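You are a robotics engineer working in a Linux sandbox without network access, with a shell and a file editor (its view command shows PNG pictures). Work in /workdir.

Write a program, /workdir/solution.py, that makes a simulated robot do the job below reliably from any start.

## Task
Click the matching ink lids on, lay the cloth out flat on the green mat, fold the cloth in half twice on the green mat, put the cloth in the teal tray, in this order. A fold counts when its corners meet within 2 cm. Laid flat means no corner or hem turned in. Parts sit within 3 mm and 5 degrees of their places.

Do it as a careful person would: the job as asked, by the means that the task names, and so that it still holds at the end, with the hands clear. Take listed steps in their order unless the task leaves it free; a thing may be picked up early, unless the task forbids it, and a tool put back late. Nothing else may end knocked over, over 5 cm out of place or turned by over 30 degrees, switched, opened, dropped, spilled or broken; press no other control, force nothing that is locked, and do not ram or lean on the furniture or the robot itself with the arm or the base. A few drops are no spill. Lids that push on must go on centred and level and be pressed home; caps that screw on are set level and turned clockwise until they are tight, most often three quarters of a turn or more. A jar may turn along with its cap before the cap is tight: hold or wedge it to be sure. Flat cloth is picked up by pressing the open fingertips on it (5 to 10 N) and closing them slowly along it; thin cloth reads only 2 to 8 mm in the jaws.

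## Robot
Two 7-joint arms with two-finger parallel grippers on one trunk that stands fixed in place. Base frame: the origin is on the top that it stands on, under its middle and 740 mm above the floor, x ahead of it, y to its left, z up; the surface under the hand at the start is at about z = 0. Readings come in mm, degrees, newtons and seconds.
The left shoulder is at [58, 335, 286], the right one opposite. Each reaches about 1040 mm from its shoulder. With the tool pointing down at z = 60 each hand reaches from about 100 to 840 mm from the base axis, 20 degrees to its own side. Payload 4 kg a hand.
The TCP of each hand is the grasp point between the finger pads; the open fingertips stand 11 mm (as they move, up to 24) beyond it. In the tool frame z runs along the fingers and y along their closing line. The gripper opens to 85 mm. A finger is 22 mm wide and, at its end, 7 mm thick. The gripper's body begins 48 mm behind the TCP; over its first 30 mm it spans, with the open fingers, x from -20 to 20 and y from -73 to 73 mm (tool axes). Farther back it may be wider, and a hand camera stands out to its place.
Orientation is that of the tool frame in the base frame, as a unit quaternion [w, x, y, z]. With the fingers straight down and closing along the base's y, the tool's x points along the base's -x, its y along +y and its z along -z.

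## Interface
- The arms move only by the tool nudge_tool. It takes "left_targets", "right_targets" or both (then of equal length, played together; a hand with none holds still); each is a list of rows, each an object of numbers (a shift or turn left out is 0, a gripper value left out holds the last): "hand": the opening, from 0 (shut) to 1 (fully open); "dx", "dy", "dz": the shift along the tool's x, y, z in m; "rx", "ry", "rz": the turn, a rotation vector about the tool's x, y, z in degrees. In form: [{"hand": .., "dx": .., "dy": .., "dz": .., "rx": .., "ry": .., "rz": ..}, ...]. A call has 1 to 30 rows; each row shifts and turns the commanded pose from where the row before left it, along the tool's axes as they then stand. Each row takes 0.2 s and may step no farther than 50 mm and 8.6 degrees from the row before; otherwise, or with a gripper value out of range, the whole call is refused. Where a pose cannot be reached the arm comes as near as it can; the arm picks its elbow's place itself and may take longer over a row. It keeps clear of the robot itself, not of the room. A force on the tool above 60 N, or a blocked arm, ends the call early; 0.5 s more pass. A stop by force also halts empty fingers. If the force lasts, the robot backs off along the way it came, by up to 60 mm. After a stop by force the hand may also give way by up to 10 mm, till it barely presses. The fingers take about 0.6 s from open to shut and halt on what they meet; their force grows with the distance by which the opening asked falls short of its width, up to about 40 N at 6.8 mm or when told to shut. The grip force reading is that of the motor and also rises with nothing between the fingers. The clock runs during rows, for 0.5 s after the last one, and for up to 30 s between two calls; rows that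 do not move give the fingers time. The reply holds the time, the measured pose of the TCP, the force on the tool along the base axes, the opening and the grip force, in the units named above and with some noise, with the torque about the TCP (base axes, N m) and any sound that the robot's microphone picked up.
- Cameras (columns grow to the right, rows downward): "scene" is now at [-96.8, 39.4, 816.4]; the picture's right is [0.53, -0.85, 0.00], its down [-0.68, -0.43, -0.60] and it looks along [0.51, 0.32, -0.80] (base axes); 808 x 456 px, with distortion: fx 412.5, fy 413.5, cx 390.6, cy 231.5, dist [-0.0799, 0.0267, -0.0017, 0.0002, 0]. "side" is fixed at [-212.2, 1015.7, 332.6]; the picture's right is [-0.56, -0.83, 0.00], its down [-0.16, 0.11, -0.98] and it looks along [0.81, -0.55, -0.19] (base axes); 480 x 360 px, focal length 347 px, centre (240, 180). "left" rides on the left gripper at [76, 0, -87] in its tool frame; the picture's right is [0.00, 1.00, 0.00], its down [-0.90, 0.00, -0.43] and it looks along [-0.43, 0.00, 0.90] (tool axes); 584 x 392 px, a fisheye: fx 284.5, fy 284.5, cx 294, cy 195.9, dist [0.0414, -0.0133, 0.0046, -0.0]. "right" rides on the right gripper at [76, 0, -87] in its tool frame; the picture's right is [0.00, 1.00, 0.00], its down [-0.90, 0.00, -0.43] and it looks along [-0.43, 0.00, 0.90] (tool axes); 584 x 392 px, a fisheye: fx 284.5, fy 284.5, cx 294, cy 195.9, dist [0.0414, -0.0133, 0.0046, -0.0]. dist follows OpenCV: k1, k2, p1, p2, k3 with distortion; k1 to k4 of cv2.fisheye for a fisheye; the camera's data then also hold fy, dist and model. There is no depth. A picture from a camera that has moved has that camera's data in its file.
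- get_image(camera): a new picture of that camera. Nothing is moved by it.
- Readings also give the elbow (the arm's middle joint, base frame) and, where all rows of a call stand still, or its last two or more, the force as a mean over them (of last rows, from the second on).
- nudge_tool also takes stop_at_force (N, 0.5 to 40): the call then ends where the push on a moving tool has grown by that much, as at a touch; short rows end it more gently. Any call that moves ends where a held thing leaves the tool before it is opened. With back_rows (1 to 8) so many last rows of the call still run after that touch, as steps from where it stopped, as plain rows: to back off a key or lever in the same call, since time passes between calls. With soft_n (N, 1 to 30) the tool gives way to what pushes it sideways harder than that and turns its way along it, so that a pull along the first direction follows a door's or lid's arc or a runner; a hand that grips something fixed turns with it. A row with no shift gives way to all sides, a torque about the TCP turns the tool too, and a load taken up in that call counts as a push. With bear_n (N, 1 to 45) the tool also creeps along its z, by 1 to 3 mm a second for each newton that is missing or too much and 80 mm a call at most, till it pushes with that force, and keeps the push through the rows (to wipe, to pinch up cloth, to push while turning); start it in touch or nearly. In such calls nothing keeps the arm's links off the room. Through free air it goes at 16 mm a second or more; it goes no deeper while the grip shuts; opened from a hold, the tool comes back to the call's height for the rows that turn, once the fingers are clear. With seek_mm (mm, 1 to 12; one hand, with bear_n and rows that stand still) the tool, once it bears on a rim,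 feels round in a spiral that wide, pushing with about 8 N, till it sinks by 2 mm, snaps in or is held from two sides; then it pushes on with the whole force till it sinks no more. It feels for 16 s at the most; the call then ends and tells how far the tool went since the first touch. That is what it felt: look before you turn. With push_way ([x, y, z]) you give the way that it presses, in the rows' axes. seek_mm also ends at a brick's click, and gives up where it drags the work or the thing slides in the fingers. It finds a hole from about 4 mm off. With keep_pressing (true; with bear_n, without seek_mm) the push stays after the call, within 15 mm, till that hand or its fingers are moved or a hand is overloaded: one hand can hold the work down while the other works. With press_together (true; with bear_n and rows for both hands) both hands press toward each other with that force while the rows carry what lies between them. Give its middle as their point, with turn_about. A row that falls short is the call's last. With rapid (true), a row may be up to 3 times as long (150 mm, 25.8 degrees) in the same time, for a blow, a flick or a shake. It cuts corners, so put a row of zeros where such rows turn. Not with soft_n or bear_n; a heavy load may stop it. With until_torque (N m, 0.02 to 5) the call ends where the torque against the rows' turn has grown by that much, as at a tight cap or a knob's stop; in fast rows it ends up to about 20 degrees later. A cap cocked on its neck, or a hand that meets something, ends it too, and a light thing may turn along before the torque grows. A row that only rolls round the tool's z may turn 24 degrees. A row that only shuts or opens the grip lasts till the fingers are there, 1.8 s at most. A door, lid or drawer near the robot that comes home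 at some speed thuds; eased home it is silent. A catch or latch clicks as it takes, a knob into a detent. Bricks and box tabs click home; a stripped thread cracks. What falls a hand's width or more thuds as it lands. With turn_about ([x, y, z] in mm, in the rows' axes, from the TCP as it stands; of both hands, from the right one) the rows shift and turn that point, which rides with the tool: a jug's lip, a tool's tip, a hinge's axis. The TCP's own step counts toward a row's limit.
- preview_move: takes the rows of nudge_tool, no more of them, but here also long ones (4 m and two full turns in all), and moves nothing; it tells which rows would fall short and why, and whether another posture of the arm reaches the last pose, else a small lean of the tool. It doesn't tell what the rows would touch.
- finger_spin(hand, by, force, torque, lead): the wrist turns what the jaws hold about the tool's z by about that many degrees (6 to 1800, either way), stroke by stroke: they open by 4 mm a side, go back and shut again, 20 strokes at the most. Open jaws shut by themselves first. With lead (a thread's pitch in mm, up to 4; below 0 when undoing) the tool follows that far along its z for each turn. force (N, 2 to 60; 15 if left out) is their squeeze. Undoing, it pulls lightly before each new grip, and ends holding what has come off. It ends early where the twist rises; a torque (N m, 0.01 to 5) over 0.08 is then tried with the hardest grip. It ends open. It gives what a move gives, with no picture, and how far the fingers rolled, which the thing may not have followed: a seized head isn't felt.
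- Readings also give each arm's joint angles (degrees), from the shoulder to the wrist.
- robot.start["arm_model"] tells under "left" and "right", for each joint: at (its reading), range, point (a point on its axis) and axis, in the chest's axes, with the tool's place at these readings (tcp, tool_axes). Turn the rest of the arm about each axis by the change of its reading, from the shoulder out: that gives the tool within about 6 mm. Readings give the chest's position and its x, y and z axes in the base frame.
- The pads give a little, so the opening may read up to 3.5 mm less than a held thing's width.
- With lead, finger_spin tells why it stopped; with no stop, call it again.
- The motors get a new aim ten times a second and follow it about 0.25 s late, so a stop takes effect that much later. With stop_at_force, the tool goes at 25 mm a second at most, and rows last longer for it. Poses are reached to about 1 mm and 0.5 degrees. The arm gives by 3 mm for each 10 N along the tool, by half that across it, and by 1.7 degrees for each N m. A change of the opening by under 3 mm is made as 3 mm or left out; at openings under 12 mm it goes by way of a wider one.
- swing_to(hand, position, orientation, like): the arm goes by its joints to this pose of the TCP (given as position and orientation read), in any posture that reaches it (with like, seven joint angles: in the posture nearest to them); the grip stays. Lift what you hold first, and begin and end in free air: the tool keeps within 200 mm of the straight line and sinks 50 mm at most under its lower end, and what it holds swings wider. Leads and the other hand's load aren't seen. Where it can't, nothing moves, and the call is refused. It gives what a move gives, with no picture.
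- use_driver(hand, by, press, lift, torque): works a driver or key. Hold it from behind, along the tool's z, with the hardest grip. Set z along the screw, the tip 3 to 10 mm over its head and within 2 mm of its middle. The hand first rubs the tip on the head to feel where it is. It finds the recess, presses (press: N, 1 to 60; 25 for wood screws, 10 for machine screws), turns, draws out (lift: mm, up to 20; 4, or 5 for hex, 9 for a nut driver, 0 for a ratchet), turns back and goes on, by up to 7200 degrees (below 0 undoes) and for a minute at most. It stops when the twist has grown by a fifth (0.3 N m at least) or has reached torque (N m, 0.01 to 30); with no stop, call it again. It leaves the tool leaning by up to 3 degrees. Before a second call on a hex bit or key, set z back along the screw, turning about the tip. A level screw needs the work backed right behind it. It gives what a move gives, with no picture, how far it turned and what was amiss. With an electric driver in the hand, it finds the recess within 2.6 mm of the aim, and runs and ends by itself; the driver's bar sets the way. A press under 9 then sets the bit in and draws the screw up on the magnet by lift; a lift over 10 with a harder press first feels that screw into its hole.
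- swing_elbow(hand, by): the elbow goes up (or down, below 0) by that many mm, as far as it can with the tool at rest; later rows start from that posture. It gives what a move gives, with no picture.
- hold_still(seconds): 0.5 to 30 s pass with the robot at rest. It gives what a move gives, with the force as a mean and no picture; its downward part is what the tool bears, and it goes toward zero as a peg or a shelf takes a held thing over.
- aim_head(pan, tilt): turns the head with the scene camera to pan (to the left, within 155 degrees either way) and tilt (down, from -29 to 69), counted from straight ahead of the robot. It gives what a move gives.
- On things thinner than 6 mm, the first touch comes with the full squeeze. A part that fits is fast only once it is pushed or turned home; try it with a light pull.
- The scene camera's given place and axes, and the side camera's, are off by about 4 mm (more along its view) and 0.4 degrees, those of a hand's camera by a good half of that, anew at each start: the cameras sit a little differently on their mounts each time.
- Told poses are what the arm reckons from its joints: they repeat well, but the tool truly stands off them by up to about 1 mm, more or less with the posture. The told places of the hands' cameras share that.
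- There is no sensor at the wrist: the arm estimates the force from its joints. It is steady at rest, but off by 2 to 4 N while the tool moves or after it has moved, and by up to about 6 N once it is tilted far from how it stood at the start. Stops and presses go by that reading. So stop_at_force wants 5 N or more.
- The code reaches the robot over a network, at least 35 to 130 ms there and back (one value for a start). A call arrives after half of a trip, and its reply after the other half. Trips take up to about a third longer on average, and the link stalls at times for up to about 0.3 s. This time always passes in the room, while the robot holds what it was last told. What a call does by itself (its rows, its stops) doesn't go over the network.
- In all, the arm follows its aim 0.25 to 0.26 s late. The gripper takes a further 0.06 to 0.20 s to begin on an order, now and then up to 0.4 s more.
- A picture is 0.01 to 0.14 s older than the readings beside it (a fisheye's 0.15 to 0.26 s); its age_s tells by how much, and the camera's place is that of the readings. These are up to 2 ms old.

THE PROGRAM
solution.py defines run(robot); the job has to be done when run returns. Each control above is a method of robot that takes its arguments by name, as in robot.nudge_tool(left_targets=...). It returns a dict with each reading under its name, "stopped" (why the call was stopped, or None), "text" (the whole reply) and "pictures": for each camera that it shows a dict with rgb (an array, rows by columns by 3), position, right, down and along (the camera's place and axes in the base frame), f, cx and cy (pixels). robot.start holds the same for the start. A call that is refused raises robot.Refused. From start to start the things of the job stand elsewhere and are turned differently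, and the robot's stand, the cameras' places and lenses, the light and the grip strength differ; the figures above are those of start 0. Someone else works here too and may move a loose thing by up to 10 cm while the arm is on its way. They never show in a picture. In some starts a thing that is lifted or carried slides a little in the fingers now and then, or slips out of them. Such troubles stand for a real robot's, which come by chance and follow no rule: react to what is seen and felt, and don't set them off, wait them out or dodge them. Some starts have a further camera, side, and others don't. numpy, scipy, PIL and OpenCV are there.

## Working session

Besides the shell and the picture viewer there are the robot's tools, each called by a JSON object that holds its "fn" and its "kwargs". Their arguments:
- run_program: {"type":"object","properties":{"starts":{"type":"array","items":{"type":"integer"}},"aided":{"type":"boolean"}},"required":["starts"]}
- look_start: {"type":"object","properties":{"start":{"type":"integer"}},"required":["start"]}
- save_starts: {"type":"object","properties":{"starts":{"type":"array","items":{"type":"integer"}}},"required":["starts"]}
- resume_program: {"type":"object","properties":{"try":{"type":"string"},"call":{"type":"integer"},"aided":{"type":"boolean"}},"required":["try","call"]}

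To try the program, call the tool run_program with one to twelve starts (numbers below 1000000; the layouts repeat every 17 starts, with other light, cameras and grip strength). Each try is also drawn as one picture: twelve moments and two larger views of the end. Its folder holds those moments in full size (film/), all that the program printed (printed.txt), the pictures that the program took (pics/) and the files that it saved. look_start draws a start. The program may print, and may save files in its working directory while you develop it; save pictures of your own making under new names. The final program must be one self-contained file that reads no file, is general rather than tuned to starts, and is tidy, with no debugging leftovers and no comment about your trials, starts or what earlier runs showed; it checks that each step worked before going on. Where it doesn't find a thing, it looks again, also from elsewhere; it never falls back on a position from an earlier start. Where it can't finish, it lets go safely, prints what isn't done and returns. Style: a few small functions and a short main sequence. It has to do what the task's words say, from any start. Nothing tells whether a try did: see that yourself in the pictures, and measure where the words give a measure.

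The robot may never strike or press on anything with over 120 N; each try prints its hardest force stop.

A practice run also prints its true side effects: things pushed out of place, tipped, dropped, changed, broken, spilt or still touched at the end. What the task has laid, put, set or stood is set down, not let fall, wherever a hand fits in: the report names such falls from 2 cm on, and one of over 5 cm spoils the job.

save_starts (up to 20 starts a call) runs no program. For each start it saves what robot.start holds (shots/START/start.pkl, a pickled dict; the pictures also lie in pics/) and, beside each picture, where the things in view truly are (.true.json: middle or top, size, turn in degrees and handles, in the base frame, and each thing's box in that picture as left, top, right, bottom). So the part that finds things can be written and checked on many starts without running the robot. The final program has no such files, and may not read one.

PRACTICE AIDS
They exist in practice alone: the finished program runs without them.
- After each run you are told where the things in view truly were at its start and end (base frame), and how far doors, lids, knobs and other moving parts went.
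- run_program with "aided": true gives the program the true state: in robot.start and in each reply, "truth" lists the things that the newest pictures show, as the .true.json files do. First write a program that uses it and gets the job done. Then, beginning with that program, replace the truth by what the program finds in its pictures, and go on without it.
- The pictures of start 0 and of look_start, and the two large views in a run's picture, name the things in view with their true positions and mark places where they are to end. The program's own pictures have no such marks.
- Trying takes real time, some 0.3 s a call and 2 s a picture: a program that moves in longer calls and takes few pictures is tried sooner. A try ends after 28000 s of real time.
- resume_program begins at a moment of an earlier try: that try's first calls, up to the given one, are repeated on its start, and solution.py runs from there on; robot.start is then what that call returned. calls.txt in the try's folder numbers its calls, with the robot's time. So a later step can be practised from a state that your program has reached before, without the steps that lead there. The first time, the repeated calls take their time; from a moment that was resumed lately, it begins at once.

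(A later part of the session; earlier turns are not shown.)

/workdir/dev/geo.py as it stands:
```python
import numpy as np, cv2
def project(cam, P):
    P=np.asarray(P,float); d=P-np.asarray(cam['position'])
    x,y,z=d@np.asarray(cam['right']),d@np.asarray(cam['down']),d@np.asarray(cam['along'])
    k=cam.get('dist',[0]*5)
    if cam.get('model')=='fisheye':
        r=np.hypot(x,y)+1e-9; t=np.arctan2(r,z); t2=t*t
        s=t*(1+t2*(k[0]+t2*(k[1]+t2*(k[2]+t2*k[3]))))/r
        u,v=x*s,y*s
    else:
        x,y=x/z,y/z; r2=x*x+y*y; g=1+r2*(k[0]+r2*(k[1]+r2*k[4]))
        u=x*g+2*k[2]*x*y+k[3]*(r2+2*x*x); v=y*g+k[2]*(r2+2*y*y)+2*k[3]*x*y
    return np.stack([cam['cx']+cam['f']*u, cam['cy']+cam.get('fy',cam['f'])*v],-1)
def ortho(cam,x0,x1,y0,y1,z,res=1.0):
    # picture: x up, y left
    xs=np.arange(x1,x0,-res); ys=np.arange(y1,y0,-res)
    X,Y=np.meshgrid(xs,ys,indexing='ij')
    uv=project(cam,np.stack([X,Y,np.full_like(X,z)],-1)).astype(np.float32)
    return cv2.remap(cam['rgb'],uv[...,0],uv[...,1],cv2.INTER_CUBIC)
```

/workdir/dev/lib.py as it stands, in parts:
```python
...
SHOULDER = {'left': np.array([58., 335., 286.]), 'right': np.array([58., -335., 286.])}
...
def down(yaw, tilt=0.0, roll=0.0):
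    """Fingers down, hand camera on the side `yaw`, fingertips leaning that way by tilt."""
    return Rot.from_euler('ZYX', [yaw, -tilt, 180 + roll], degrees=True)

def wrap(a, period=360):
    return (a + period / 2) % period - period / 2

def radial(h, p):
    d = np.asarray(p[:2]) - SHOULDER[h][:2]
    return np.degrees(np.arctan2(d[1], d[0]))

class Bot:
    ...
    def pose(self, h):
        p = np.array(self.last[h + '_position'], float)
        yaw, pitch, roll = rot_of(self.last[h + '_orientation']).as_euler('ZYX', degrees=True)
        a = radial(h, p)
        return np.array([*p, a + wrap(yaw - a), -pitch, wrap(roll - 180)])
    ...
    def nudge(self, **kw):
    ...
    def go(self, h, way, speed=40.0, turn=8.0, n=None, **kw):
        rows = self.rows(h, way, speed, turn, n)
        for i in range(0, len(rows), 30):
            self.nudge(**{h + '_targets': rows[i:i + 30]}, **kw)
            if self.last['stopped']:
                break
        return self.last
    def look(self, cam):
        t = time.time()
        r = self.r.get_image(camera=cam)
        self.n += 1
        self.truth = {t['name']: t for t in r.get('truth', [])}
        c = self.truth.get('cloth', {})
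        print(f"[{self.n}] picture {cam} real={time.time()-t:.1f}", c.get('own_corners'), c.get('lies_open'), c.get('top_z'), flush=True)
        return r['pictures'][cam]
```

```bash
cd /workdir; cat > dev/sheet.py <<'EOF'
import sys, glob, cv2, numpy as np, os
def sheet(files, out, cols=3, w=584):
    ims=[]
    for f in files:
        im=cv2.imread(f); h=int(im.shape[0]*w/im.shape[1]); im=cv2.resize(im,(w,h),interpolation=cv2.INTER_AREA if w<im.shape[1] else cv2.INTER_CUBIC)
        lab=os.path.basename(f)[:-4]
        cv2.putText(im,lab,(4,16),0,0.55,(0,0,0),3); cv2.putText(im,lab,(4,16),0,0.55,(0,255,255),1)
        ims.append(im)
    H=max(i.shape[0] for i in ims)
    ims=[cv2.copyMakeBorder(i,0,H-i.shape[0],0,0,0) for i in ims]
    while len(ims)%cols: ims.append(ims[0]*0)
    cv2.imwrite(out,np.vstack([np.hstack(ims[i:i+cols]) for i in range(0,len(ims),cols)]))
if __name__=='__main__':
    pat=sys.argv[1]
    files=[f for p in pat.split(',') for f in sorted(glob.glob(p)) if '/000_' not in f]
    cols=int(sys.argv[2]) if len(sys.argv)>2 else 3
    w=int(sys.argv[3]) if len(sys.argv)>3 else 584
    if len(sys.argv)>4: files=files[int(sys.argv[4]):int(sys.argv[5])]
    sheet(files,'/tmp/a.png',cols,w); print(len(files))
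EOF
python3 dev/sheet.py 'runs/003_start0/pics/*.png'; head -3 runs/003_start0/printed.txt
```

```text
9
[1] t=5.6 real=5.2 l n=23 p=[379.3, 399.6, 199.5, -0.1, 25.0, 0.2] F=[-0.5, 1.4, 0.1] w=85.1 gf=0.0 j=[11, -4, 30, 139, -17, 21, 34] stop=None []
[2] picture left real=1.8 [[568.0, 146.0, 3.0], [477.0, 78.0, 9.0], [415.0, 255.0, 1.0], [614.0, 254.0, 40.0]] 0.28 55.0
[3] t=7.2 real=1.5 l n=4 p=[380.1, 368.4, 155.1, 0.2, 25.1, -0.3] F=[-1.2, 0.3, 0.1] w=85.1 gf=0.0 j=[-4, 4, 8, 145, -44, 9, 54] stop=None []
```

View /tmp/a.png

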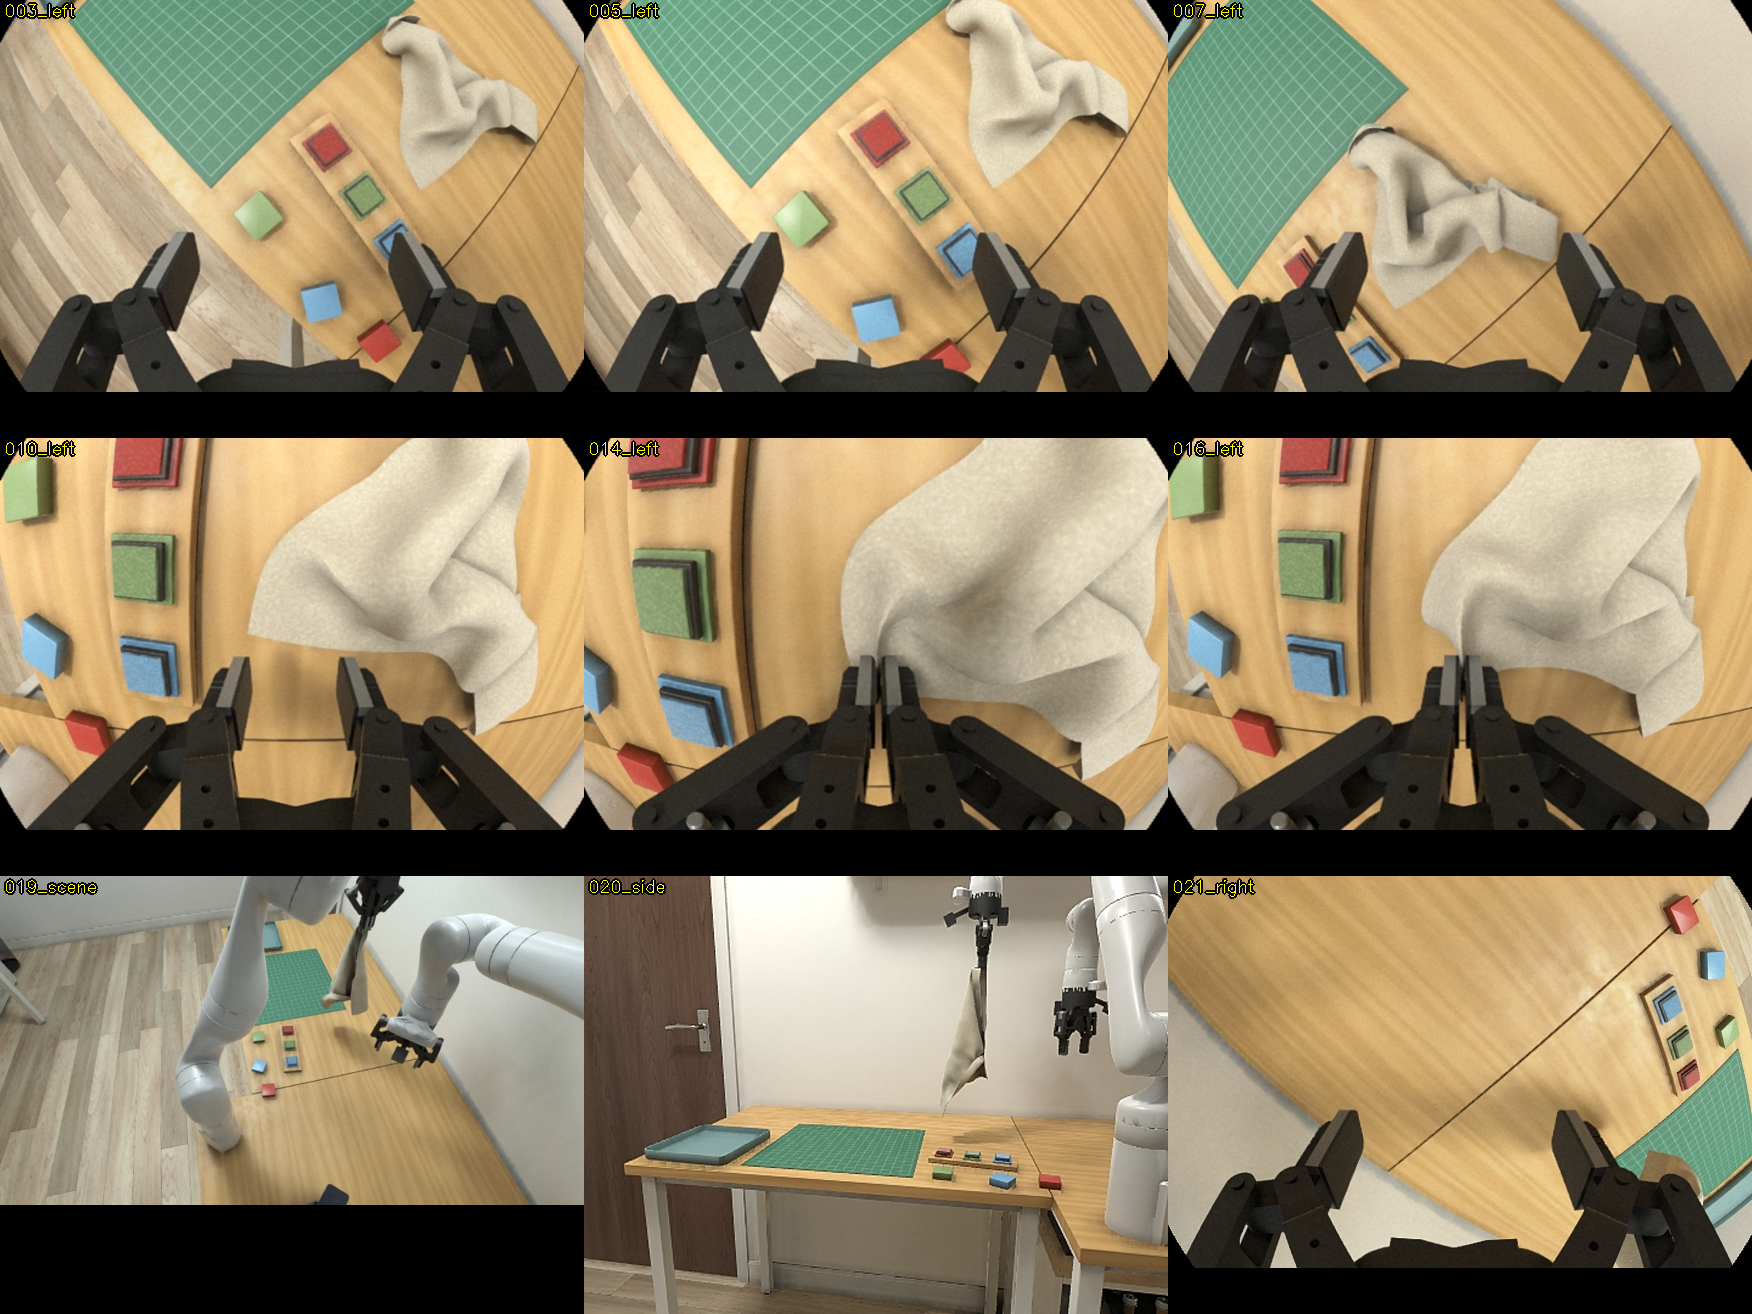

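```bash
cd /workdir; cat >> dev/lib.py <<'EOF'

def lean(h, p, yaw, least=0.0, far=712.0):
    for t in np.arange(least, 90, 1.0):
        w = np.asarray(p[:3], float) - 310 * down(yaw, t).apply([0, 0, 1])
        if np.linalg.norm(w - SHOULDER[h]) < far:
            return t
    return 90.0

def at(h, x, y, z, yaw=None, w=None, least=0.0):
    yaw = radial(h, (x, y)) if yaw is None else yaw
    return (x, y, z, yaw, lean(h, (x, y, z), yaw, least), w)

def ab(a, b, c=(677, 500)):
    return c[0] + (a - b) * .7071, c[1] + (a + b) * .7071

def overview(b, c=(677, 500), z=230):
    yaw = radial('left', c)
    x, y = np.array(c) - 30 * np.array([np.cos(np.radians(yaw)), np.sin(np.radians(yaw))])
    b.go('left', [(x, y, z, yaw, 25, 85)], speed=48)
    return b.look('left')
EOF
cat > dev/e2.py <<'EOF'
def run(robot):
    b = Bot(robot)
    L='left'
    b.go(L, [at(L, 680, 320, 420, 20)], speed=25)
    b.go(L, [at(L, 680, 330, 370, 20), at(L, 680, 400, 300, 20), at(L, 680, 680, 35, 20)], speed=30)
    b.look('side')
    b.go(L, [at(L, 680, 685, 35, 20, 40)], n=3)
    b.go(L, [at(L, 680, 685, 100, 20, 40)])
    overview(b)
    b.look('scene')
EOF
cat dev/lib.py dev/e2.py > solution.py
```

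```text
(no output)
```

{"fn": "resume_program", "kwargs": {"try": "003_start0", "call": 17, "aided": true}}

```text
start 0: the program ran to its end; ended at 47 s after 8 calls; force stops 0; side effects: none; picture: runs/004_start0/film.png
truly, at the start (base frame, mm): ink pad block middle [408.0, 327.0, 13.0], turned -143.0 degrees; red ink pad lid middle [235.0, 298.0, 8.0], turned -52.0 degrees; green ink pad lid middle [386.0, 438.0, 8.0], turned -139.0 degrees; blue ink pad lid middle [290.0, 369.0, 8.0], turned 104.0 degrees; cloth middle [532.0, 186.0, 18.0], its own corners [[568.0, 146.0, 3.0], [477.0, 78.0, 9.0], [415.0, 255.0, 1.0], [614.0, 254.0, 40.0]], 28% lying open; green mat top [677.0, 500.0, 2.0], turned -135.0 degrees; cloth tray top [847.0, 781.0, 4.0], turned -138.0 degrees
truly, at the end (base frame, mm): ink pad block middle [408.0, 327.0, 13.0], turned -143.0 degrees; red ink pad lid middle [235.0, 298.0, 8.0], turned -52.0 degrees; green ink pad lid middle [386.0, 438.0, 8.0], turned -139.0 degrees; blue ink pad lid middle [290.0, 369.0, 8.0], turned 104.0 degrees; cloth middle [703.0, 530.0, 15.0], its own corners [[713.0, 409.0, 3.0], [650.0, 444.0, 3.0], [677.0, 672.0, 4.0], [659.0, 474.0, 33.0]], 33% lying open; green mat top [677.0, 500.0, 2.0], turned -135.0 degrees; cloth tray top [847.0, 781.0, 4.0], turned -138.0 degrees; teal tray middle [847.0, 781.0, 13.0], turned -138.0 degrees
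[1] t=37.1 real=9.0 l n=9 p=[679.2, 320.1, 418.7, 19.8, 12.7, -0.0] F=[-2.1, 0.3, 1.4] w=2.2 gf=21.1 j=[15, 40, 38, 34, -22, 99, -12] stop=None []
[2] t=42.2 real=21.4 l n=19 p=[681.1, 680.0, 37.4, 20.2, 1.2, 0.0] F=[1.0, 0.6, 0.5] w=2.2 gf=20.7 j=[-22, 73, 33, 32, -32, 79, 19] stop=None []
[3] picture side real=1.6 [[713.0, 409.0, 3.0], [650.0, 444.0, 3.0], [676.0, 673.0, 3.0], [660.0, 474.0, 34.0]] 0.33 44.0
[4] t=44.2 real=4.7 l n=3 p=[679.8, 685.6, 34.9, 20.2, 1.2, 0.0] F=[-0.9, 0.6, 0.2] w=40.3 gf=0.1 j=[-23, 74, 32, 31, -32, 79, 19] stop=None []
[5] t=45.3 real=1.7 l n=2 p=[679.8, 685.5, 99.5, 19.7, 2.8, 0.3] F=[-0.3, 1.7, 0.7] w=40.3 gf=0.0 j=[-23, 68, 32, 31, -31, 82, 19] stop=None []
[6] t=47.1 real=1.6 l n=5 p=[647.7, 491.4, 230.6, 15.2, 25.1, -0.2] F=[-1.0, 0.8, 1.5] w=85.1 gf=0.1 j=[7, 31, 36, 90, -31, 42, 25] stop=None []
[7] picture left real=1.5 [[713.0, 409.0, 3.0], [650.0, 444.0, 3.0], [677.0, 672.0, 4.0], [659.0, 474.0, 33.0]] 0.33 44.0
[8] picture scene real=1.0 [[713.0, 409.0, 3.0], [650.0, 444.0, 3.0], [677.0, 672.0, 4.0], [659.0, 474.0, 33.0]] 0.33 44.0
```

```bash
cd /workdir; d=$(ls -d runs/* | tail -1); echo $d; python3 dev/sheet.py "$d/pics/*.png"
```

```text
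runs/004_start0
4
```

View /tmp/a.png

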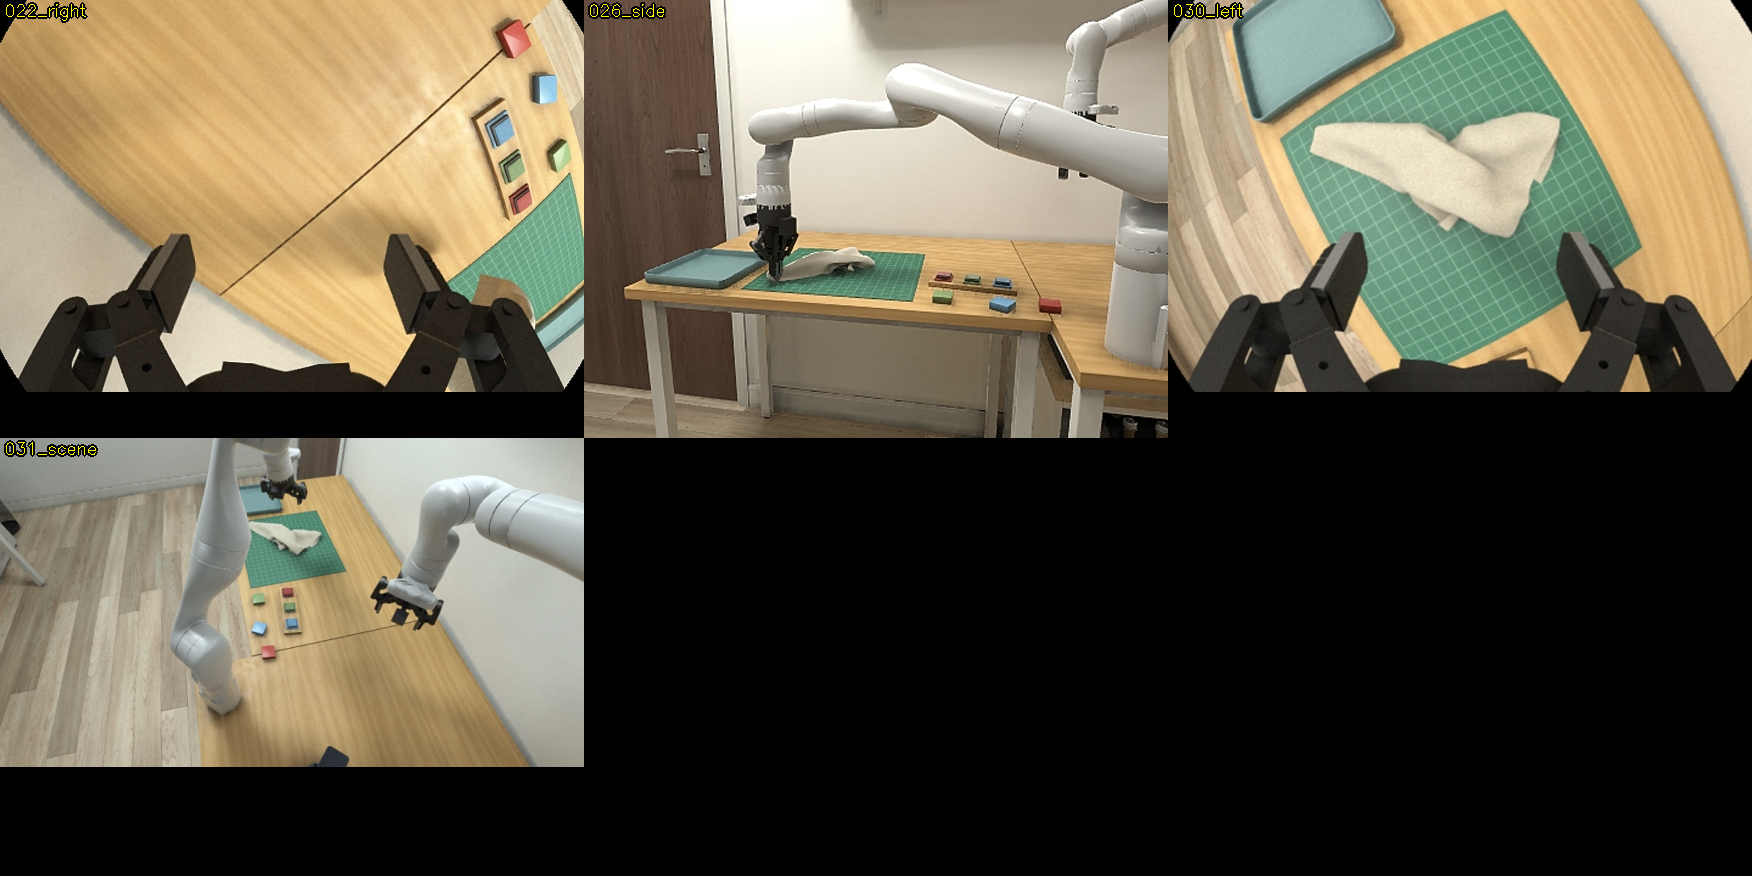

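```bash
cd /workdir; cat >> dev/lib.py <<'EOF'

def tip(h, x, y, z, yaw=None, w=None, least=0.0, tilt=None):
    """Pose that has the shut fingertips over (x, y) with their lowest edge at z."""
    yaw = radial(h, (x, y)) if yaw is None else yaw
    for t in np.arange(least, 91, 1.0) if tilt is None else [tilt]:
        ax = down(yaw, t).apply([0, 0, 1])
        p = np.array([x, y, z + 11 * abs(np.sin(np.radians(t)))]) - 24 * ax
        if np.linalg.norm(p - 310 * ax - SHOULDER[h]) < 715:
            break
    return (*p, yaw, t, w)

def both(b, ways, speed=30.0, turn=8.0, **kw):
    """ways: list of (left waypoint, right waypoint)"""
    cur = {h: b.pose(h) for h in SHOULDER}
    rows = {h: [] for h in SHOULDER}
    for pair in ways:
        k = 1
        nxt = {}
        for h, w in zip(('left', 'right'), pair):
            v = np.array([*w[:5], 0.0]); r = radial(h, v); v[3] = r + wrap(v[3] - r)
            d = v - cur[h]; nxt[h] = v
            k = max(k, int(np.ceil(max(np.linalg.norm(d[:3]) / speed, np.linalg.norm(d[3:]) / turn))))
        for h, w in zip(('left', 'right'), pair):
            rows[h] += steps(cur[h], nxt[h], k, w[5] if len(w) > 5 else None)
        cur = nxt
    for i in range(0, len(rows['left']), 30):
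        b.nudge(left_targets=rows['left'][i:i + 30], right_targets=rows['right'][i:i + 30], **kw)
        if b.last['stopped']:
            break

def steps(a, b, k, w=None):
    out = []
    for i in range(k):
        u, v = a + (b - a) * i / k, a + (b - a) * (i + 1) / k
        Ri = down(*u[3:]).inv()
        d = Ri.apply((v - u)[:3]) / 1000
        rv = (Ri * down(*v[3:])).as_rotvec(degrees=True)
        row = dict(zip(('dx', 'dy', 'dz', 'rx', 'ry', 'rz'), map(float, [*d, *rv])))
        if w is not None:
            row['hand'] = float(w) / 85
        out.append(row)
    return out

def pinch(b, h, x, y, yaw=None, w=36, z0=0.0, above=60, force=7, n=5, least=0.0):
    t = tip(h, x, y, z0, yaw, least=least)[4]
    b.go(h, [tip(h, x, y, z0 + above, yaw, w, tilt=t)], speed=48)
    b.go(h, [tip(h, x, y, z0 + 12, yaw, w, tilt=t), tip(h, x, y, z0 - 1.5, yaw, w, tilt=t)], speed=25)
    way = down(*b.pose(h)[3:]).inv().apply([0, 0, -1])
    rows = [{'dx': 0.0002 * (-1) ** i, 'hand': float(v) / 85} for i, v in enumerate(np.r_[w, np.linspace(w, 0, n + 1), 0, 0])]
    b.nudge(**{h + '_targets': rows}, bear_n=force, push_way=[float(v) for v in way])
EOF
cat > dev/e2.py <<'EOF'
def run(robot):
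    b = Bot(robot)
    L, R = 'left', 'right'
    both(b, [(tip(L, 435, 238, 150, 45), tip(R, 470, 60, 150, 45))], speed=48)
    b.look('right')
    pinch(b, L, 432, 238, 45)
    pinch(b, R, 490, 90, 45)
    b.look('right')
    both(b, [(tip(L, 432, 238, 100, 45), tip(R, 490, 90, 100, 45)), (tip(L, *ab(-280, 70), 320, 45), tip(R, *ab(-280, -150), 320, 45))])
    b.look('scene')
    both(b, [(tip(L, *ab(-80, 130), 320, 30), tip(R, *ab(-240, -20), 320, 50)), (tip(L, *ab(70, 150), 300, 30), tip(R, *ab(-150, 150), 300, 60))])
    b.look('scene')
    b.look('side')
    both(b, [(tip(L, *ab(70, 150), 230, 30), tip(R, *ab(-150, 150), 230, 60)), (tip(L, *ab(70, -70), 25, 30), tip(R, *ab(-150, -70), 25, 50)), (tip(L, *ab(70, -120), 8, 30), tip(R, *ab(-150, -120), 8, 50))])
    b.look('side')
    both(b, [(tip(L, *ab(70, -120), 9, 30, 30), tip(R, *ab(-150, -120), 9, 50, 30))])
    both(b, [(tip(L, *ab(70, -130), 80, 30, 30), tip(R, *ab(-160, -130), 80, 50, 30)), (tip(L, *ab(0, 0), 200, 30, 30), tip(R, 500, 100, 200, 50, 30))], speed=45)
    overview(b)
EOF
cat dev/lib.py dev/e2.py > solution.py
```

```text
(no output)
```

{"fn": "run_program", "kwargs": {"starts": [0], "aided": true}}

```text
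start 0: the program ran to its end; ended at 31 s after 20 calls; force stops 0; side effects: none; picture: runs/005_start0/film.png
truly, at the start (base frame, mm): ink pad block middle [408.0, 327.0, 13.0], turned -143.0 degrees; red ink pad lid middle [235.0, 298.0, 8.0], turned -52.0 degrees; green ink pad lid middle [386.0, 438.0, 8.0], turned -139.0 degrees; blue ink pad lid middle [290.0, 369.0, 8.0], turned 104.0 degrees; cloth middle [532.0, 186.0, 18.0], its own corners [[568.0, 146.0, 3.0], [477.0, 78.0, 9.0], [415.0, 255.0, 1.0], [614.0, 254.0, 40.0]], 28% lying open; green mat top [677.0, 500.0, 2.0], turned -135.0 degrees; cloth tray top [847.0, 781.0, 4.0], turned -138.0 degrees
truly, at the end (base frame, mm): ink pad block middle [408.0, 327.0, 13.0], turned -143.0 degrees; red ink pad lid middle [235.0, 298.0, 8.0], turned -52.0 degrees; green ink pad lid middle [386.0, 438.0, 8.0], turned -139.0 degrees; blue ink pad lid middle [290.0, 369.0, 8.0], turned 104.0 degrees; cloth middle [690.0, 437.0, 11.0], its own corners [[600.0, 463.0, 3.0], [631.0, 299.0, 24.0], [824.0, 497.0, 14.0], [679.0, 591.0, 3.0]], 58% lying open; green mat top [677.0, 500.0, 2.0], turned -135.0 degrees; cloth tray top [847.0, 781.0, 4.0], turned -138.0 degrees; teal tray middle [847.0, 781.0, 13.0], turned -138.0 degrees
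stop=None []
[7] t=11.7 real=3.6 r n=3 p=[489.6, 90.5, 24.5, 44.9, 0.2, -0.1] F=[-2.1, -0.3, 5.3] w=36.6 gf=0.7 j=[57, 58, 27, 72, -27, 56, 18] stop=None []
[8] t=15.1 real=11.6 r n=9 p=[492.3, 89.8, 26.1, 44.8, 0.5, 0.0] F=[0.3, -1.6, 5.9] w=10.0 gf=38.7 j=[57, 57, 26, 72, -27, 56, 18] stop=None []
[9] picture right real=1.6 [[569.0, 146.0, 6.0], [481.0, 73.0, 1.0], [423.0, 246.0, 1.0], [606.0, 259.0, 41.0]] 0.27 48.0
[10] t=18.2 real=13.3 l n=13 p=[430.8, 350.1, 342.6, 44.7, -0.0, -0.6] F=[4.2, -4.1, 1.6] w=1.5 gf=33.9 j=[-9, 8, -6, 91, 0, 80, -42] r n=13 p=[574.1, 194.1, 340.1, 45.7, 21.3, 0.3] F=[-4.2, 2.6, -1.2] w=3.7 gf=11.7 j=[53, 49, 29, 31, -25, 82, 8] stop=None []
[11] picture scene real=2.0 [[645.0, 238.0, 168.0], [578.0, 180.0, 305.0], [419.0, 365.0, 317.0], [464.0, 354.0, 90.0]] 0.15 348.0
[12] t=21.7 real=12.6 l n=14 p=[615.7, 658.0, 323.5, 30.3, 3.4, 0.4] F=[-2.6, -1.9, -0.6] w=1.5 gf=33.8 j=[-31, 50, -2, 26, 2, 100, 0] r n=14 p=[465.1, 482.1, 326.7, 59.5, 50.1, -0.4] F=[2.1, 0.7, -0.5] w=2.2 gf=7.7 j=[71, 59, 28, 30, -25, 45, 2] stop=None []
[13] picture scene real=1.4 [[529.0, 545.0, 164.0], [465.0, 481.0, 296.0], [615.0, 684.0, 301.0], [597.0, 631.0, 76.0]] 0.11 338.0
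[14] picture side real=0.6 [[520.0, 539.0, 162.0], [465.0, 481.0, 296.0], [615.0, 684.0, 301.0], [597.0, 630.0, 76.0]] 0.11 338.0
[15] t=25.6 real=14.7 l n=15 p=[808.7, 463.9, 32.2, 29.9, 10.2, 0.4] F=[-1.5, 2.0, 1.9] w=1.5 gf=34.2 j=[-8, 73, 2, 30, 3, 68, -22] r n=15 p=[646.7, 302.2, 33.2, 50.0, 30.5, 0.3] F=[0.1, -0.3, 0.5] w=2.2 gf=6.3 j=[51, 75, 21, 33, -29, 44, 15] stop=None []
[16] picture side real=0.9 [[599.0, 463.0, 3.0], [636.0, 293.0, 15.0], [820.0, 494.0, 21.0], [678.0, 591.0, 3.0]] 0.56 45.0
[17] t=26.9 real=4.2 l n=1 p=[807.3, 462.4, 34.5, 30.0, 10.2, -0.2] F=[-2.0, 0.4, -0.8] w=29.6 gf=0.0 j=[-8, 73, 1, 31, 2, 67, -22] r n=1 p=[647.7, 299.4, 34.1, 50.1, 29.9, -0.2] F=[0.0, -1.0, -0.1] w=30.3 gf=0.1 j=[51, 76, 22, 32, -29, 45, 14] stop=None []
[18] t=29.2 real=5.1 l n=8 p=[677.9, 499.6, 224.7, 30.0, -0.0, -0.1] F=[0.0, 0.3, -0.6] w=29.6 gf=0.1 j=[-16, 51, -1, 42, 0, 87, -15] r n=8 p=[499.7, 100.8, 225.8, 50.1, 0.3, 0.0] F=[-1.0, 0.1, 0.9] w=30.3 gf=0.1 j=[55, 47, 26, 53, -19, 84, 16] stop=None []
[19] t=30.6 real=1.7 l n=4 p=[648.1, 492.1, 230.1, 14.9, 24.8, 0.3] F=[-0.1, 0.7, 0.5] w=85.1 gf=0.2 j=[-20, 29, -7, 89, 6, 38, -4] stop=None []
[20] picture left real=1.6 [[600.0, 463.0, 3.0], [631.0, 299.0, 24.0], [824.0, 497.0, 14.0], [679.0, 591.0, 3.0]] 0.58 46.0
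```

```bash
cd /workdir; d=$(ls -d runs/* | tail -1); echo $d; cat $d/printed.txt; python3 dev/sheet.py "$d/pics/*.png"
```

```text
runs/005_start0
[1] t=4.0 real=2.9 l n=17 p=[435.1, 237.4, 173.9, 45.0, -0.0, -0.1] F=[-0.9, 0.1, -0.6] w=85.1 gf=0.0 j=[6, 20, -10, 109, 4, 51, -63] r n=17 p=[470.4, 60.0, 174.7, 45.2, -0.3, 0.1] F=[-0.8, -1.2, 0.5] w=85.1 gf=0.0 j=[59, 43, 30, 72, -21, 71, 16] stop=None []
[2] picture right real=1.5 [[568.0, 146.0, 3.0], [477.0, 78.0, 9.0], [415.0, 255.0, 1.0], [614.0, 254.0, 40.0]] 0.28 55.0
[3] t=5.5 real=1.2 l n=2 p=[431.6, 238.3, 84.2, 44.9, -0.1, 0.0] F=[-0.4, 0.0, 1.2] w=36.3 gf=0.1 j=[8, 30, -8, 116, 7, 35, -65] stop=None []
[4] t=6.7 real=2.0 l n=3 p=[432.5, 238.5, 23.7, 44.9, 0.4, -0.0] F=[0.0, 0.0, 5.5] w=36.3 gf=0.2 j=[9, 38, -6, 118, 10, 24, -69] stop=None []
[5] t=9.4 real=6.3 l n=9 p=[433.2, 238.3, 24.9, 45.0, 0.4, -0.0] F=[-1.2, -0.4, 7.5] w=1.5 gf=34.0 j=[9, 38, -6, 118, 10, 24, -69] stop=None []
[6] t=10.6 real=2.4 r n=3 p=[490.2, 90.8, 84.1, 44.9, 0.1, -0.1] F=[0.2, -0.5, 0.5] w=36.3 gf=0.0 j=[58, 53, 28, 69, -24, 64, 16] stop=None []
[7] t=11.7 real=3.6 r n=3 p=[489.6, 90.5, 24.5, 44.9, 0.2, -0.1] F=[-2.1, -0.3, 5.3] w=36.6 gf=0.7 j=[57, 58, 27, 72, -27, 56, 18] stop=None []
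[8] t=15.1 real=11.6 r n=9 p=[492.3, 89.8, 26.1, 44.8, 0.5, 0.0] F=[0.3, -1.6, 5.9] w=10.0 gf=38.7 j=[57, 57, 26, 72, -27, 56, 18] stop=None []
[9] picture right real=1.6 [[569.0, 146.0, 6.0], [481.0, 73.0, 1.0], [423.0, 246.0, 1.0], [606.0, 259.0, 41.0]] 0.27 48.0
[10] t=18.2 real=13.3 l n=13 p=[430.8, 350.1, 342.6, 44.7, -0.0, -0.6] F=[4.2, -4.1, 1.6] w=1.5 gf=33.9 j=[-9, 8, -6, 91, 0, 80, -42] r n=13 p=[574.1, 194.1, 340.1, 45.7, 21.3, 0.3] F=[-4.2, 2.6, -1.2] w=3.7 gf=11.7 j=[53, 49, 29, 31, -25, 82, 8] stop=None []
[11] picture scene real=2.0 [[645.0, 238.0, 168.0], [578.0, 180.0, 305.0], [419.0, 365.0, 317.0], [464.0, 354.0, 90.0]] 0.15 348.0
[12] t=21.7 real=12.6 l n=14 p=[615.7, 658.0, 323.5, 30.3, 3.4, 0.4] F=[-2.6, -1.9, -0.6] w=1.5 gf=33.8 j=[-31, 50, -2, 26, 2, 100, 0] r n=14 p=[465.1, 482.1, 326.7, 59.5, 50.1, -0.4] F=[2.1, 0.7, -0.5] w=2.2 gf=7.7 j=[71, 59, 28, 30, -25, 45, 2] stop=None []
[13] picture scene real=1.4 [[529.0, 545.0, 164.0], [465.0, 481.0, 296.0], [615.0, 684.0, 301.0], [597.0, 631.0, 76.0]] 0.11 338.0
[14] picture side real=0.6 [[520.0, 539.0, 162.0], [465.0, 481.0, 296.0], [615.0, 684.0, 301.0], [597.0, 630.0, 76.0]] 0.11 338.0
[15] t=25.6 real=14.7 l n=15 p=[808.7, 463.9, 32.2, 29.9, 10.2, 0.4] F=[-1.5, 2.0, 1.9] w=1.5 gf=34.2 j=[-8, 73, 2, 30, 3, 68, -22] r n=15 p=[646.7, 302.2, 33.2, 50.0, 30.5, 0.3] F=[0.1, -0.3, 0.5] w=2.2 gf=6.3 j=[51, 75, 21, 33, -29, 44, 15] stop=None []
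[16] picture side real=0.9 [[599.0, 463.0, 3.0], [636.0, 293.0, 15.0], [820.0, 494.0, 21.0], [678.0, 591.0, 3.0]] 0.56 45.0
[17] t=26.9 real=4.2 l n=1 p=[807.3, 462.4, 34.5, 30.0, 10.2, -0.2] F=[-2.0, 0.4, -0.8] w=29.6 gf=0.0 j=[-8, 73, 1, 31, 2, 67, -22] r n=1 p=[647.7, 299.4, 34.1, 50.1, 29.9, -0.2] F=[0.0, -1.0, -0.1] w=30.3 gf=0.1 j=[51, 76, 22, 32, -29, 45, 14] stop=None []
[18] t=29.2 real=5.1 l n=8 p=[677.9, 499.6, 224.7, 30.0, -0.0, -0.1] F=[0.0, 0.3, -0.6] w=29.6 gf=0.1 j=[-16, 51, -1, 42, 0, 87, -15] r n=8 p=[499.7, 100.8, 225.8, 50.1, 0.3, 0.0] F=[-1.0, 0.1, 0.9] w=30.3 gf=0.1 j=[55, 47, 26, 53, -19, 84, 16] stop=None []
[19] t=30.6 real=1.7 l n=4 p=[648.1, 492.1, 230.1, 14.9, 24.8, 0.3] F=[-0.1, 0.7, 0.5] w=85.1 gf=0.2 j=[-20, 29, -7, 89, 6, 38, -4] stop=None []
[20] picture left real=1.6 [[600.0, 463.0, 3.0], [631.0, 299.0, 24.0], [824.0, 497.0, 14.0], [679.0, 591.0, 3.0]] 0.58 46.0
7
```

View /tmp/a.png

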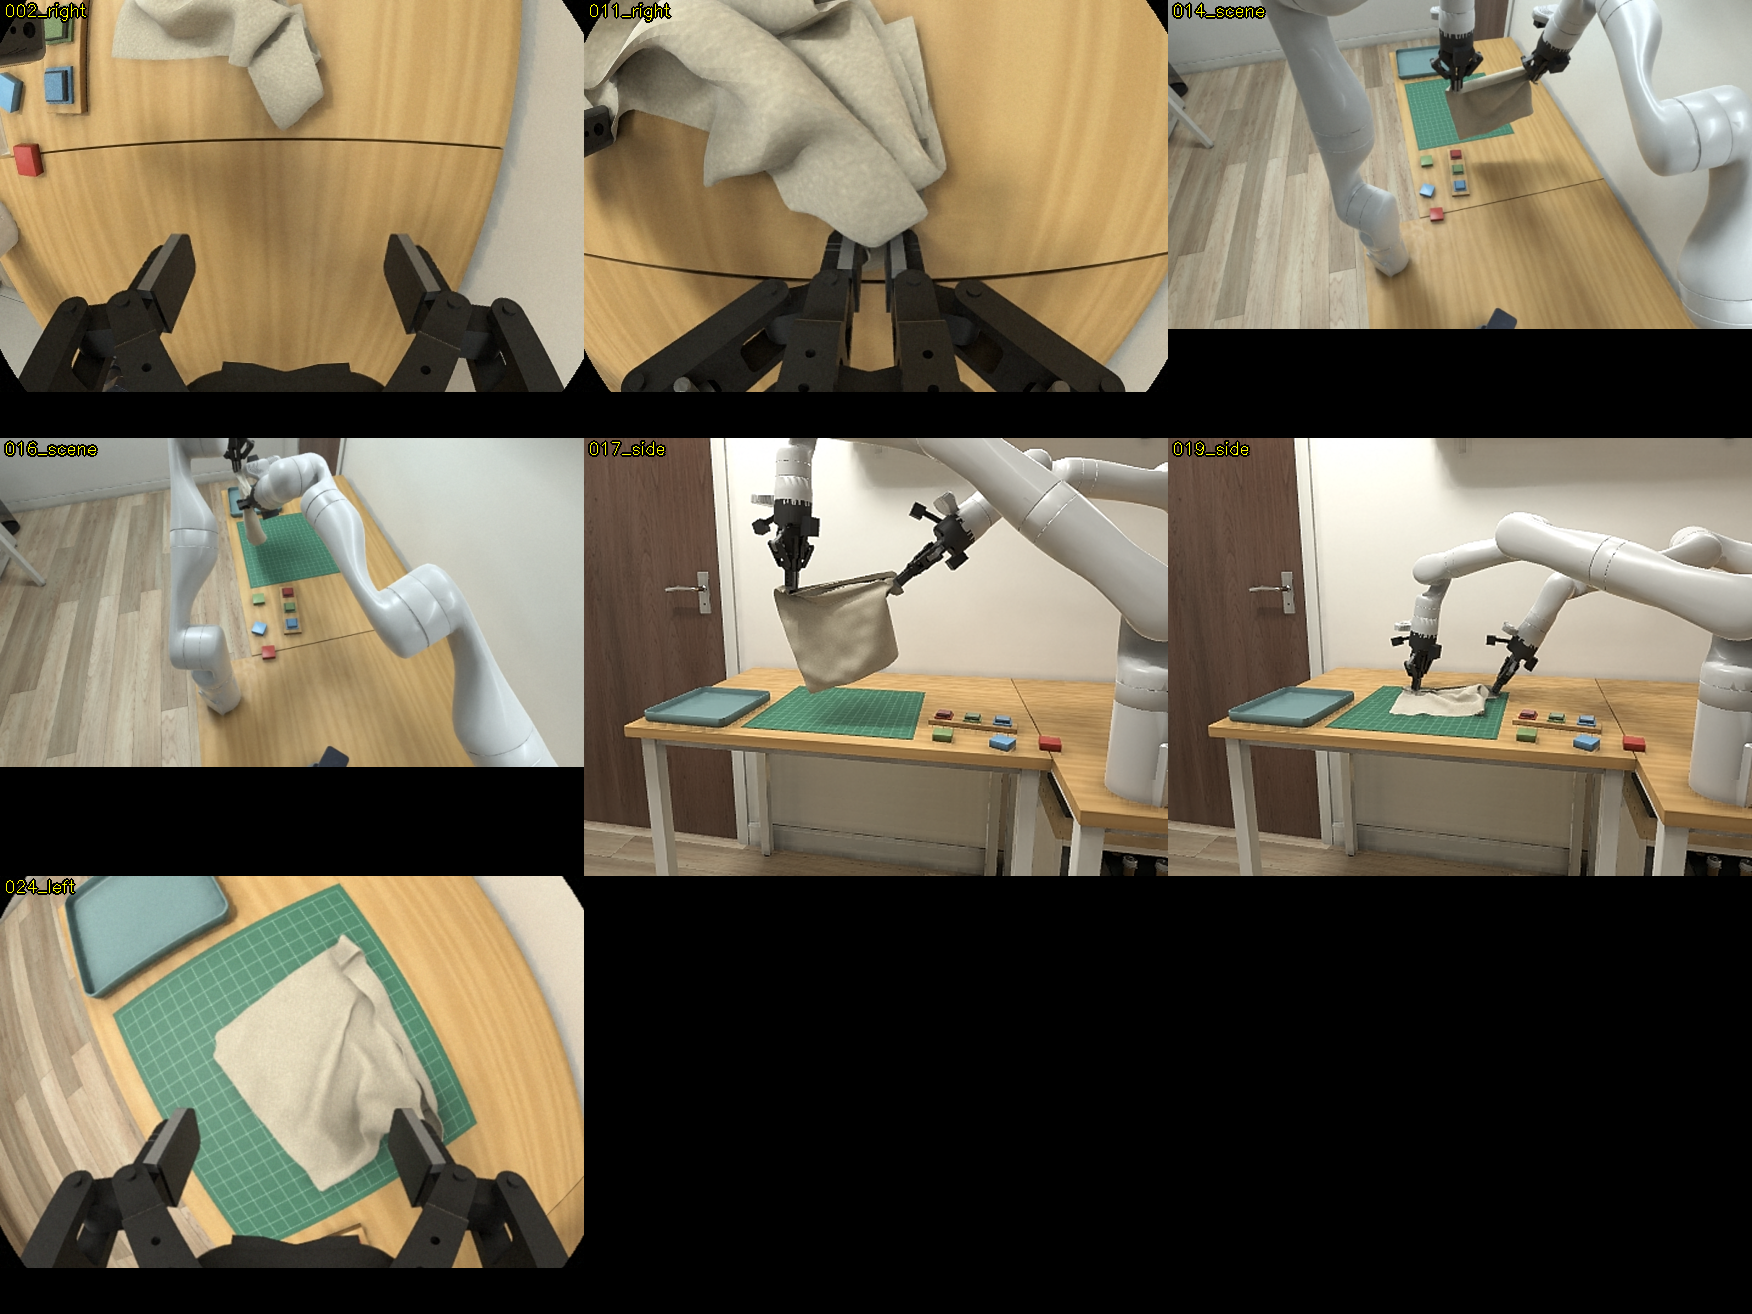

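```bash
cd /workdir; python3 -c "
import cv2, numpy as np
a=cv2.imread('runs/005_start0/pics/024_left.png')[30:350,170:490]
b=cv2.imread('runs/005_start0/pics/017_side.png')[80:230,140:290]
cv2.imwrite('/tmp/a.png',np.hstack([cv2.resize(a,(800,800),interpolation=cv2.INTER_CUBIC),cv2.resize(b,(800,800),interpolation=cv2.INTER_CUBIC)]))
"
```

```text
(no output)
```

View /tmp/a.png

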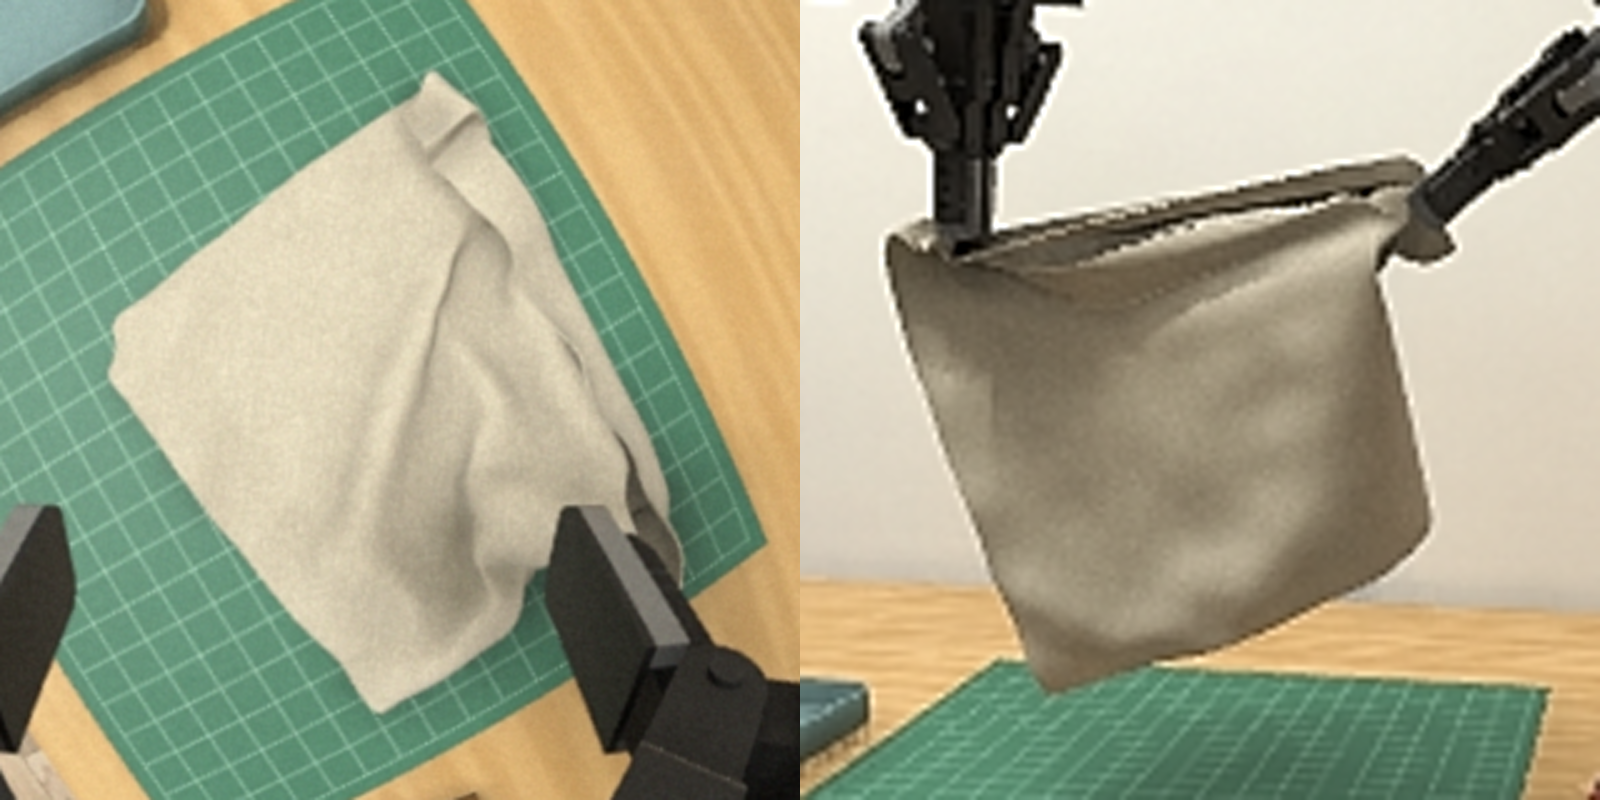

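```bash
cd /workdir; python3 - <<'EOF'
s=open('dev/lib.py').read()
s=s.replace("""        return r['pictures'][cam]
""","""        pickle.dump((r['pictures'][cam], self.truth, {k: v for k, v in r.items() if k not in ('pictures', 'truth')}), open(f'look{self.n:03d}_{cam}.pkl', 'wb'))
        return r['pictures'][cam]
""",1)
open('dev/lib.py','w').write(s)
EOF
cat > dev/top.py <<'EOF'
import sys, glob, pickle, os, numpy as np, cv2
sys.path.insert(0,'/workdir/dev')
from geo import *
def top(f, half=220, res=0.8, c=None):
    cam,truth,_=pickle.load(open(f,'rb'))
    if c is None:
        if 'cloth' in truth: c=np.array(truth['cloth']['centre'][:2])
        else:
            p,a=np.array(cam['position']),np.array(cam['along']); c=(p-a*p[2]/a[2])[:2]
    n=int(2*half/res); g=(np.arange(n)-n/2)*res
    A,B=np.meshgrid(-g,-g,indexing='ij')
    P=np.stack([c[0]+(A-B)*.7071,c[1]+(A+B)*.7071,np.full_like(A,3)],-1)
    uv=project(cam,P).astype(np.float32)
    im=cv2.remap(cam['rgb'],uv[...,0],uv[...,1],cv2.INTER_CUBIC)[:,:,::-1].copy()
    if 'cloth' in truth:
        for i,q in enumerate(truth['cloth']['own_corners']):
            o=np.array(cam['position']); q=np.array(q); q=o+(q-o)*(3-o[2])/(q[2]-o[2]+1e-6)
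            d=q[:2]-c; a=(d[0]+d[1])*.7071; b=(d[1]-d[0])*.7071
            pt=(int(np.clip(n/2-b/res,-999,2999)),int(np.clip(n/2-a/res,-999,2999)))
            cv2.circle(im,pt,3,(0,0,255),-1); cv2.putText(im,str(i),(pt[0]+5,pt[1]),0,0.5,(0,0,255),1)
        lab=f"{os.path.basename(f)[4:-4]} open {truth['cloth']['lies_open']} top {truth['cloth']['top_z']}"
    else: lab=os.path.basename(f)[4:-4]
    lab=f.split('/')[-2]+' '+lab
    cv2.putText(im,lab,(4,16),0,0.5,(0,0,0),3); cv2.putText(im,lab,(4,16),0,0.5,(0,255,255),1)
    return im
if __name__=='__main__':
    files=[f for p in sys.argv[1].split(',') for f in sorted(glob.glob(p))]
    cols=int(sys.argv[2]) if len(sys.argv)>2 else 3
    res=float(sys.argv[3]) if len(sys.argv)>3 else 0.9
    ims=[top(f,res=res) for f in files]
    cols=min(cols,len(ims))
    while len(ims)%cols: ims.append(ims[0]*0)
    cv2.imwrite('/tmp/a.png',np.vstack([np.hstack(ims[i:i+cols]) for i in range(0,len(ims),cols)]))
EOF
cat > dev/e2.py <<'EOF'
def run(robot):
    b = Bot(robot)
    print('wall clock', time.time())
    L, R = 'left', 'right'
    th = {t['name']: t for t in robot.start['truth']}
    c = np.array(th['cloth']['centre']); k = np.array(th['cloth']['own_corners'])
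    both(b, [((430, 420, 200, 20, 20), tip(R, 400, -50, 250, 45))], speed=48)
    overview(b, c[:2], 200)
    q = k[2][:2] + 22 * (c - k[2])[:2] / np.linalg.norm((c - k[2])[:2])
    pinch(b, L, *q, 0)
    b.go(L, [tip(L, *q, 100, 0, 0), tip(L, 560, 200, 420, 0, 0)], speed=35)
    b.look('side')
    up = down(*b.pose(L)[3:]).inv().apply([0, 0, 1])
    rows = [dict(zip(('dx', 'dy', 'dz'), map(float, up * s))) for s in (.07, -.07, .07, -.07, .07, -.07)]
    b.nudge(left_targets=rows, rapid=True)
    b.look('side')
    b.go(L, [tip(L, 560, 200, 300, 0, 0), tip(L, 330, -30, 15, 0, 0), tip(L, 260, -100, 10, 0, 0)], speed=35)
    b.go(L, [tip(L, 260, -100, 11, 0, 30)])
    b.go(L, [tip(L, 260, -100, 100, 0, 30)])
    overview(b, (380, 20), 200)
    print('wall clock', time.time())
EOF
sed -i 's/tip(R, 400, -50, 250, 45)/tip(R, 330, -250, 350, 45)/' dev/e2.py
cat dev/lib.py dev/e2.py > solution.py
```

```text
(no output)
```

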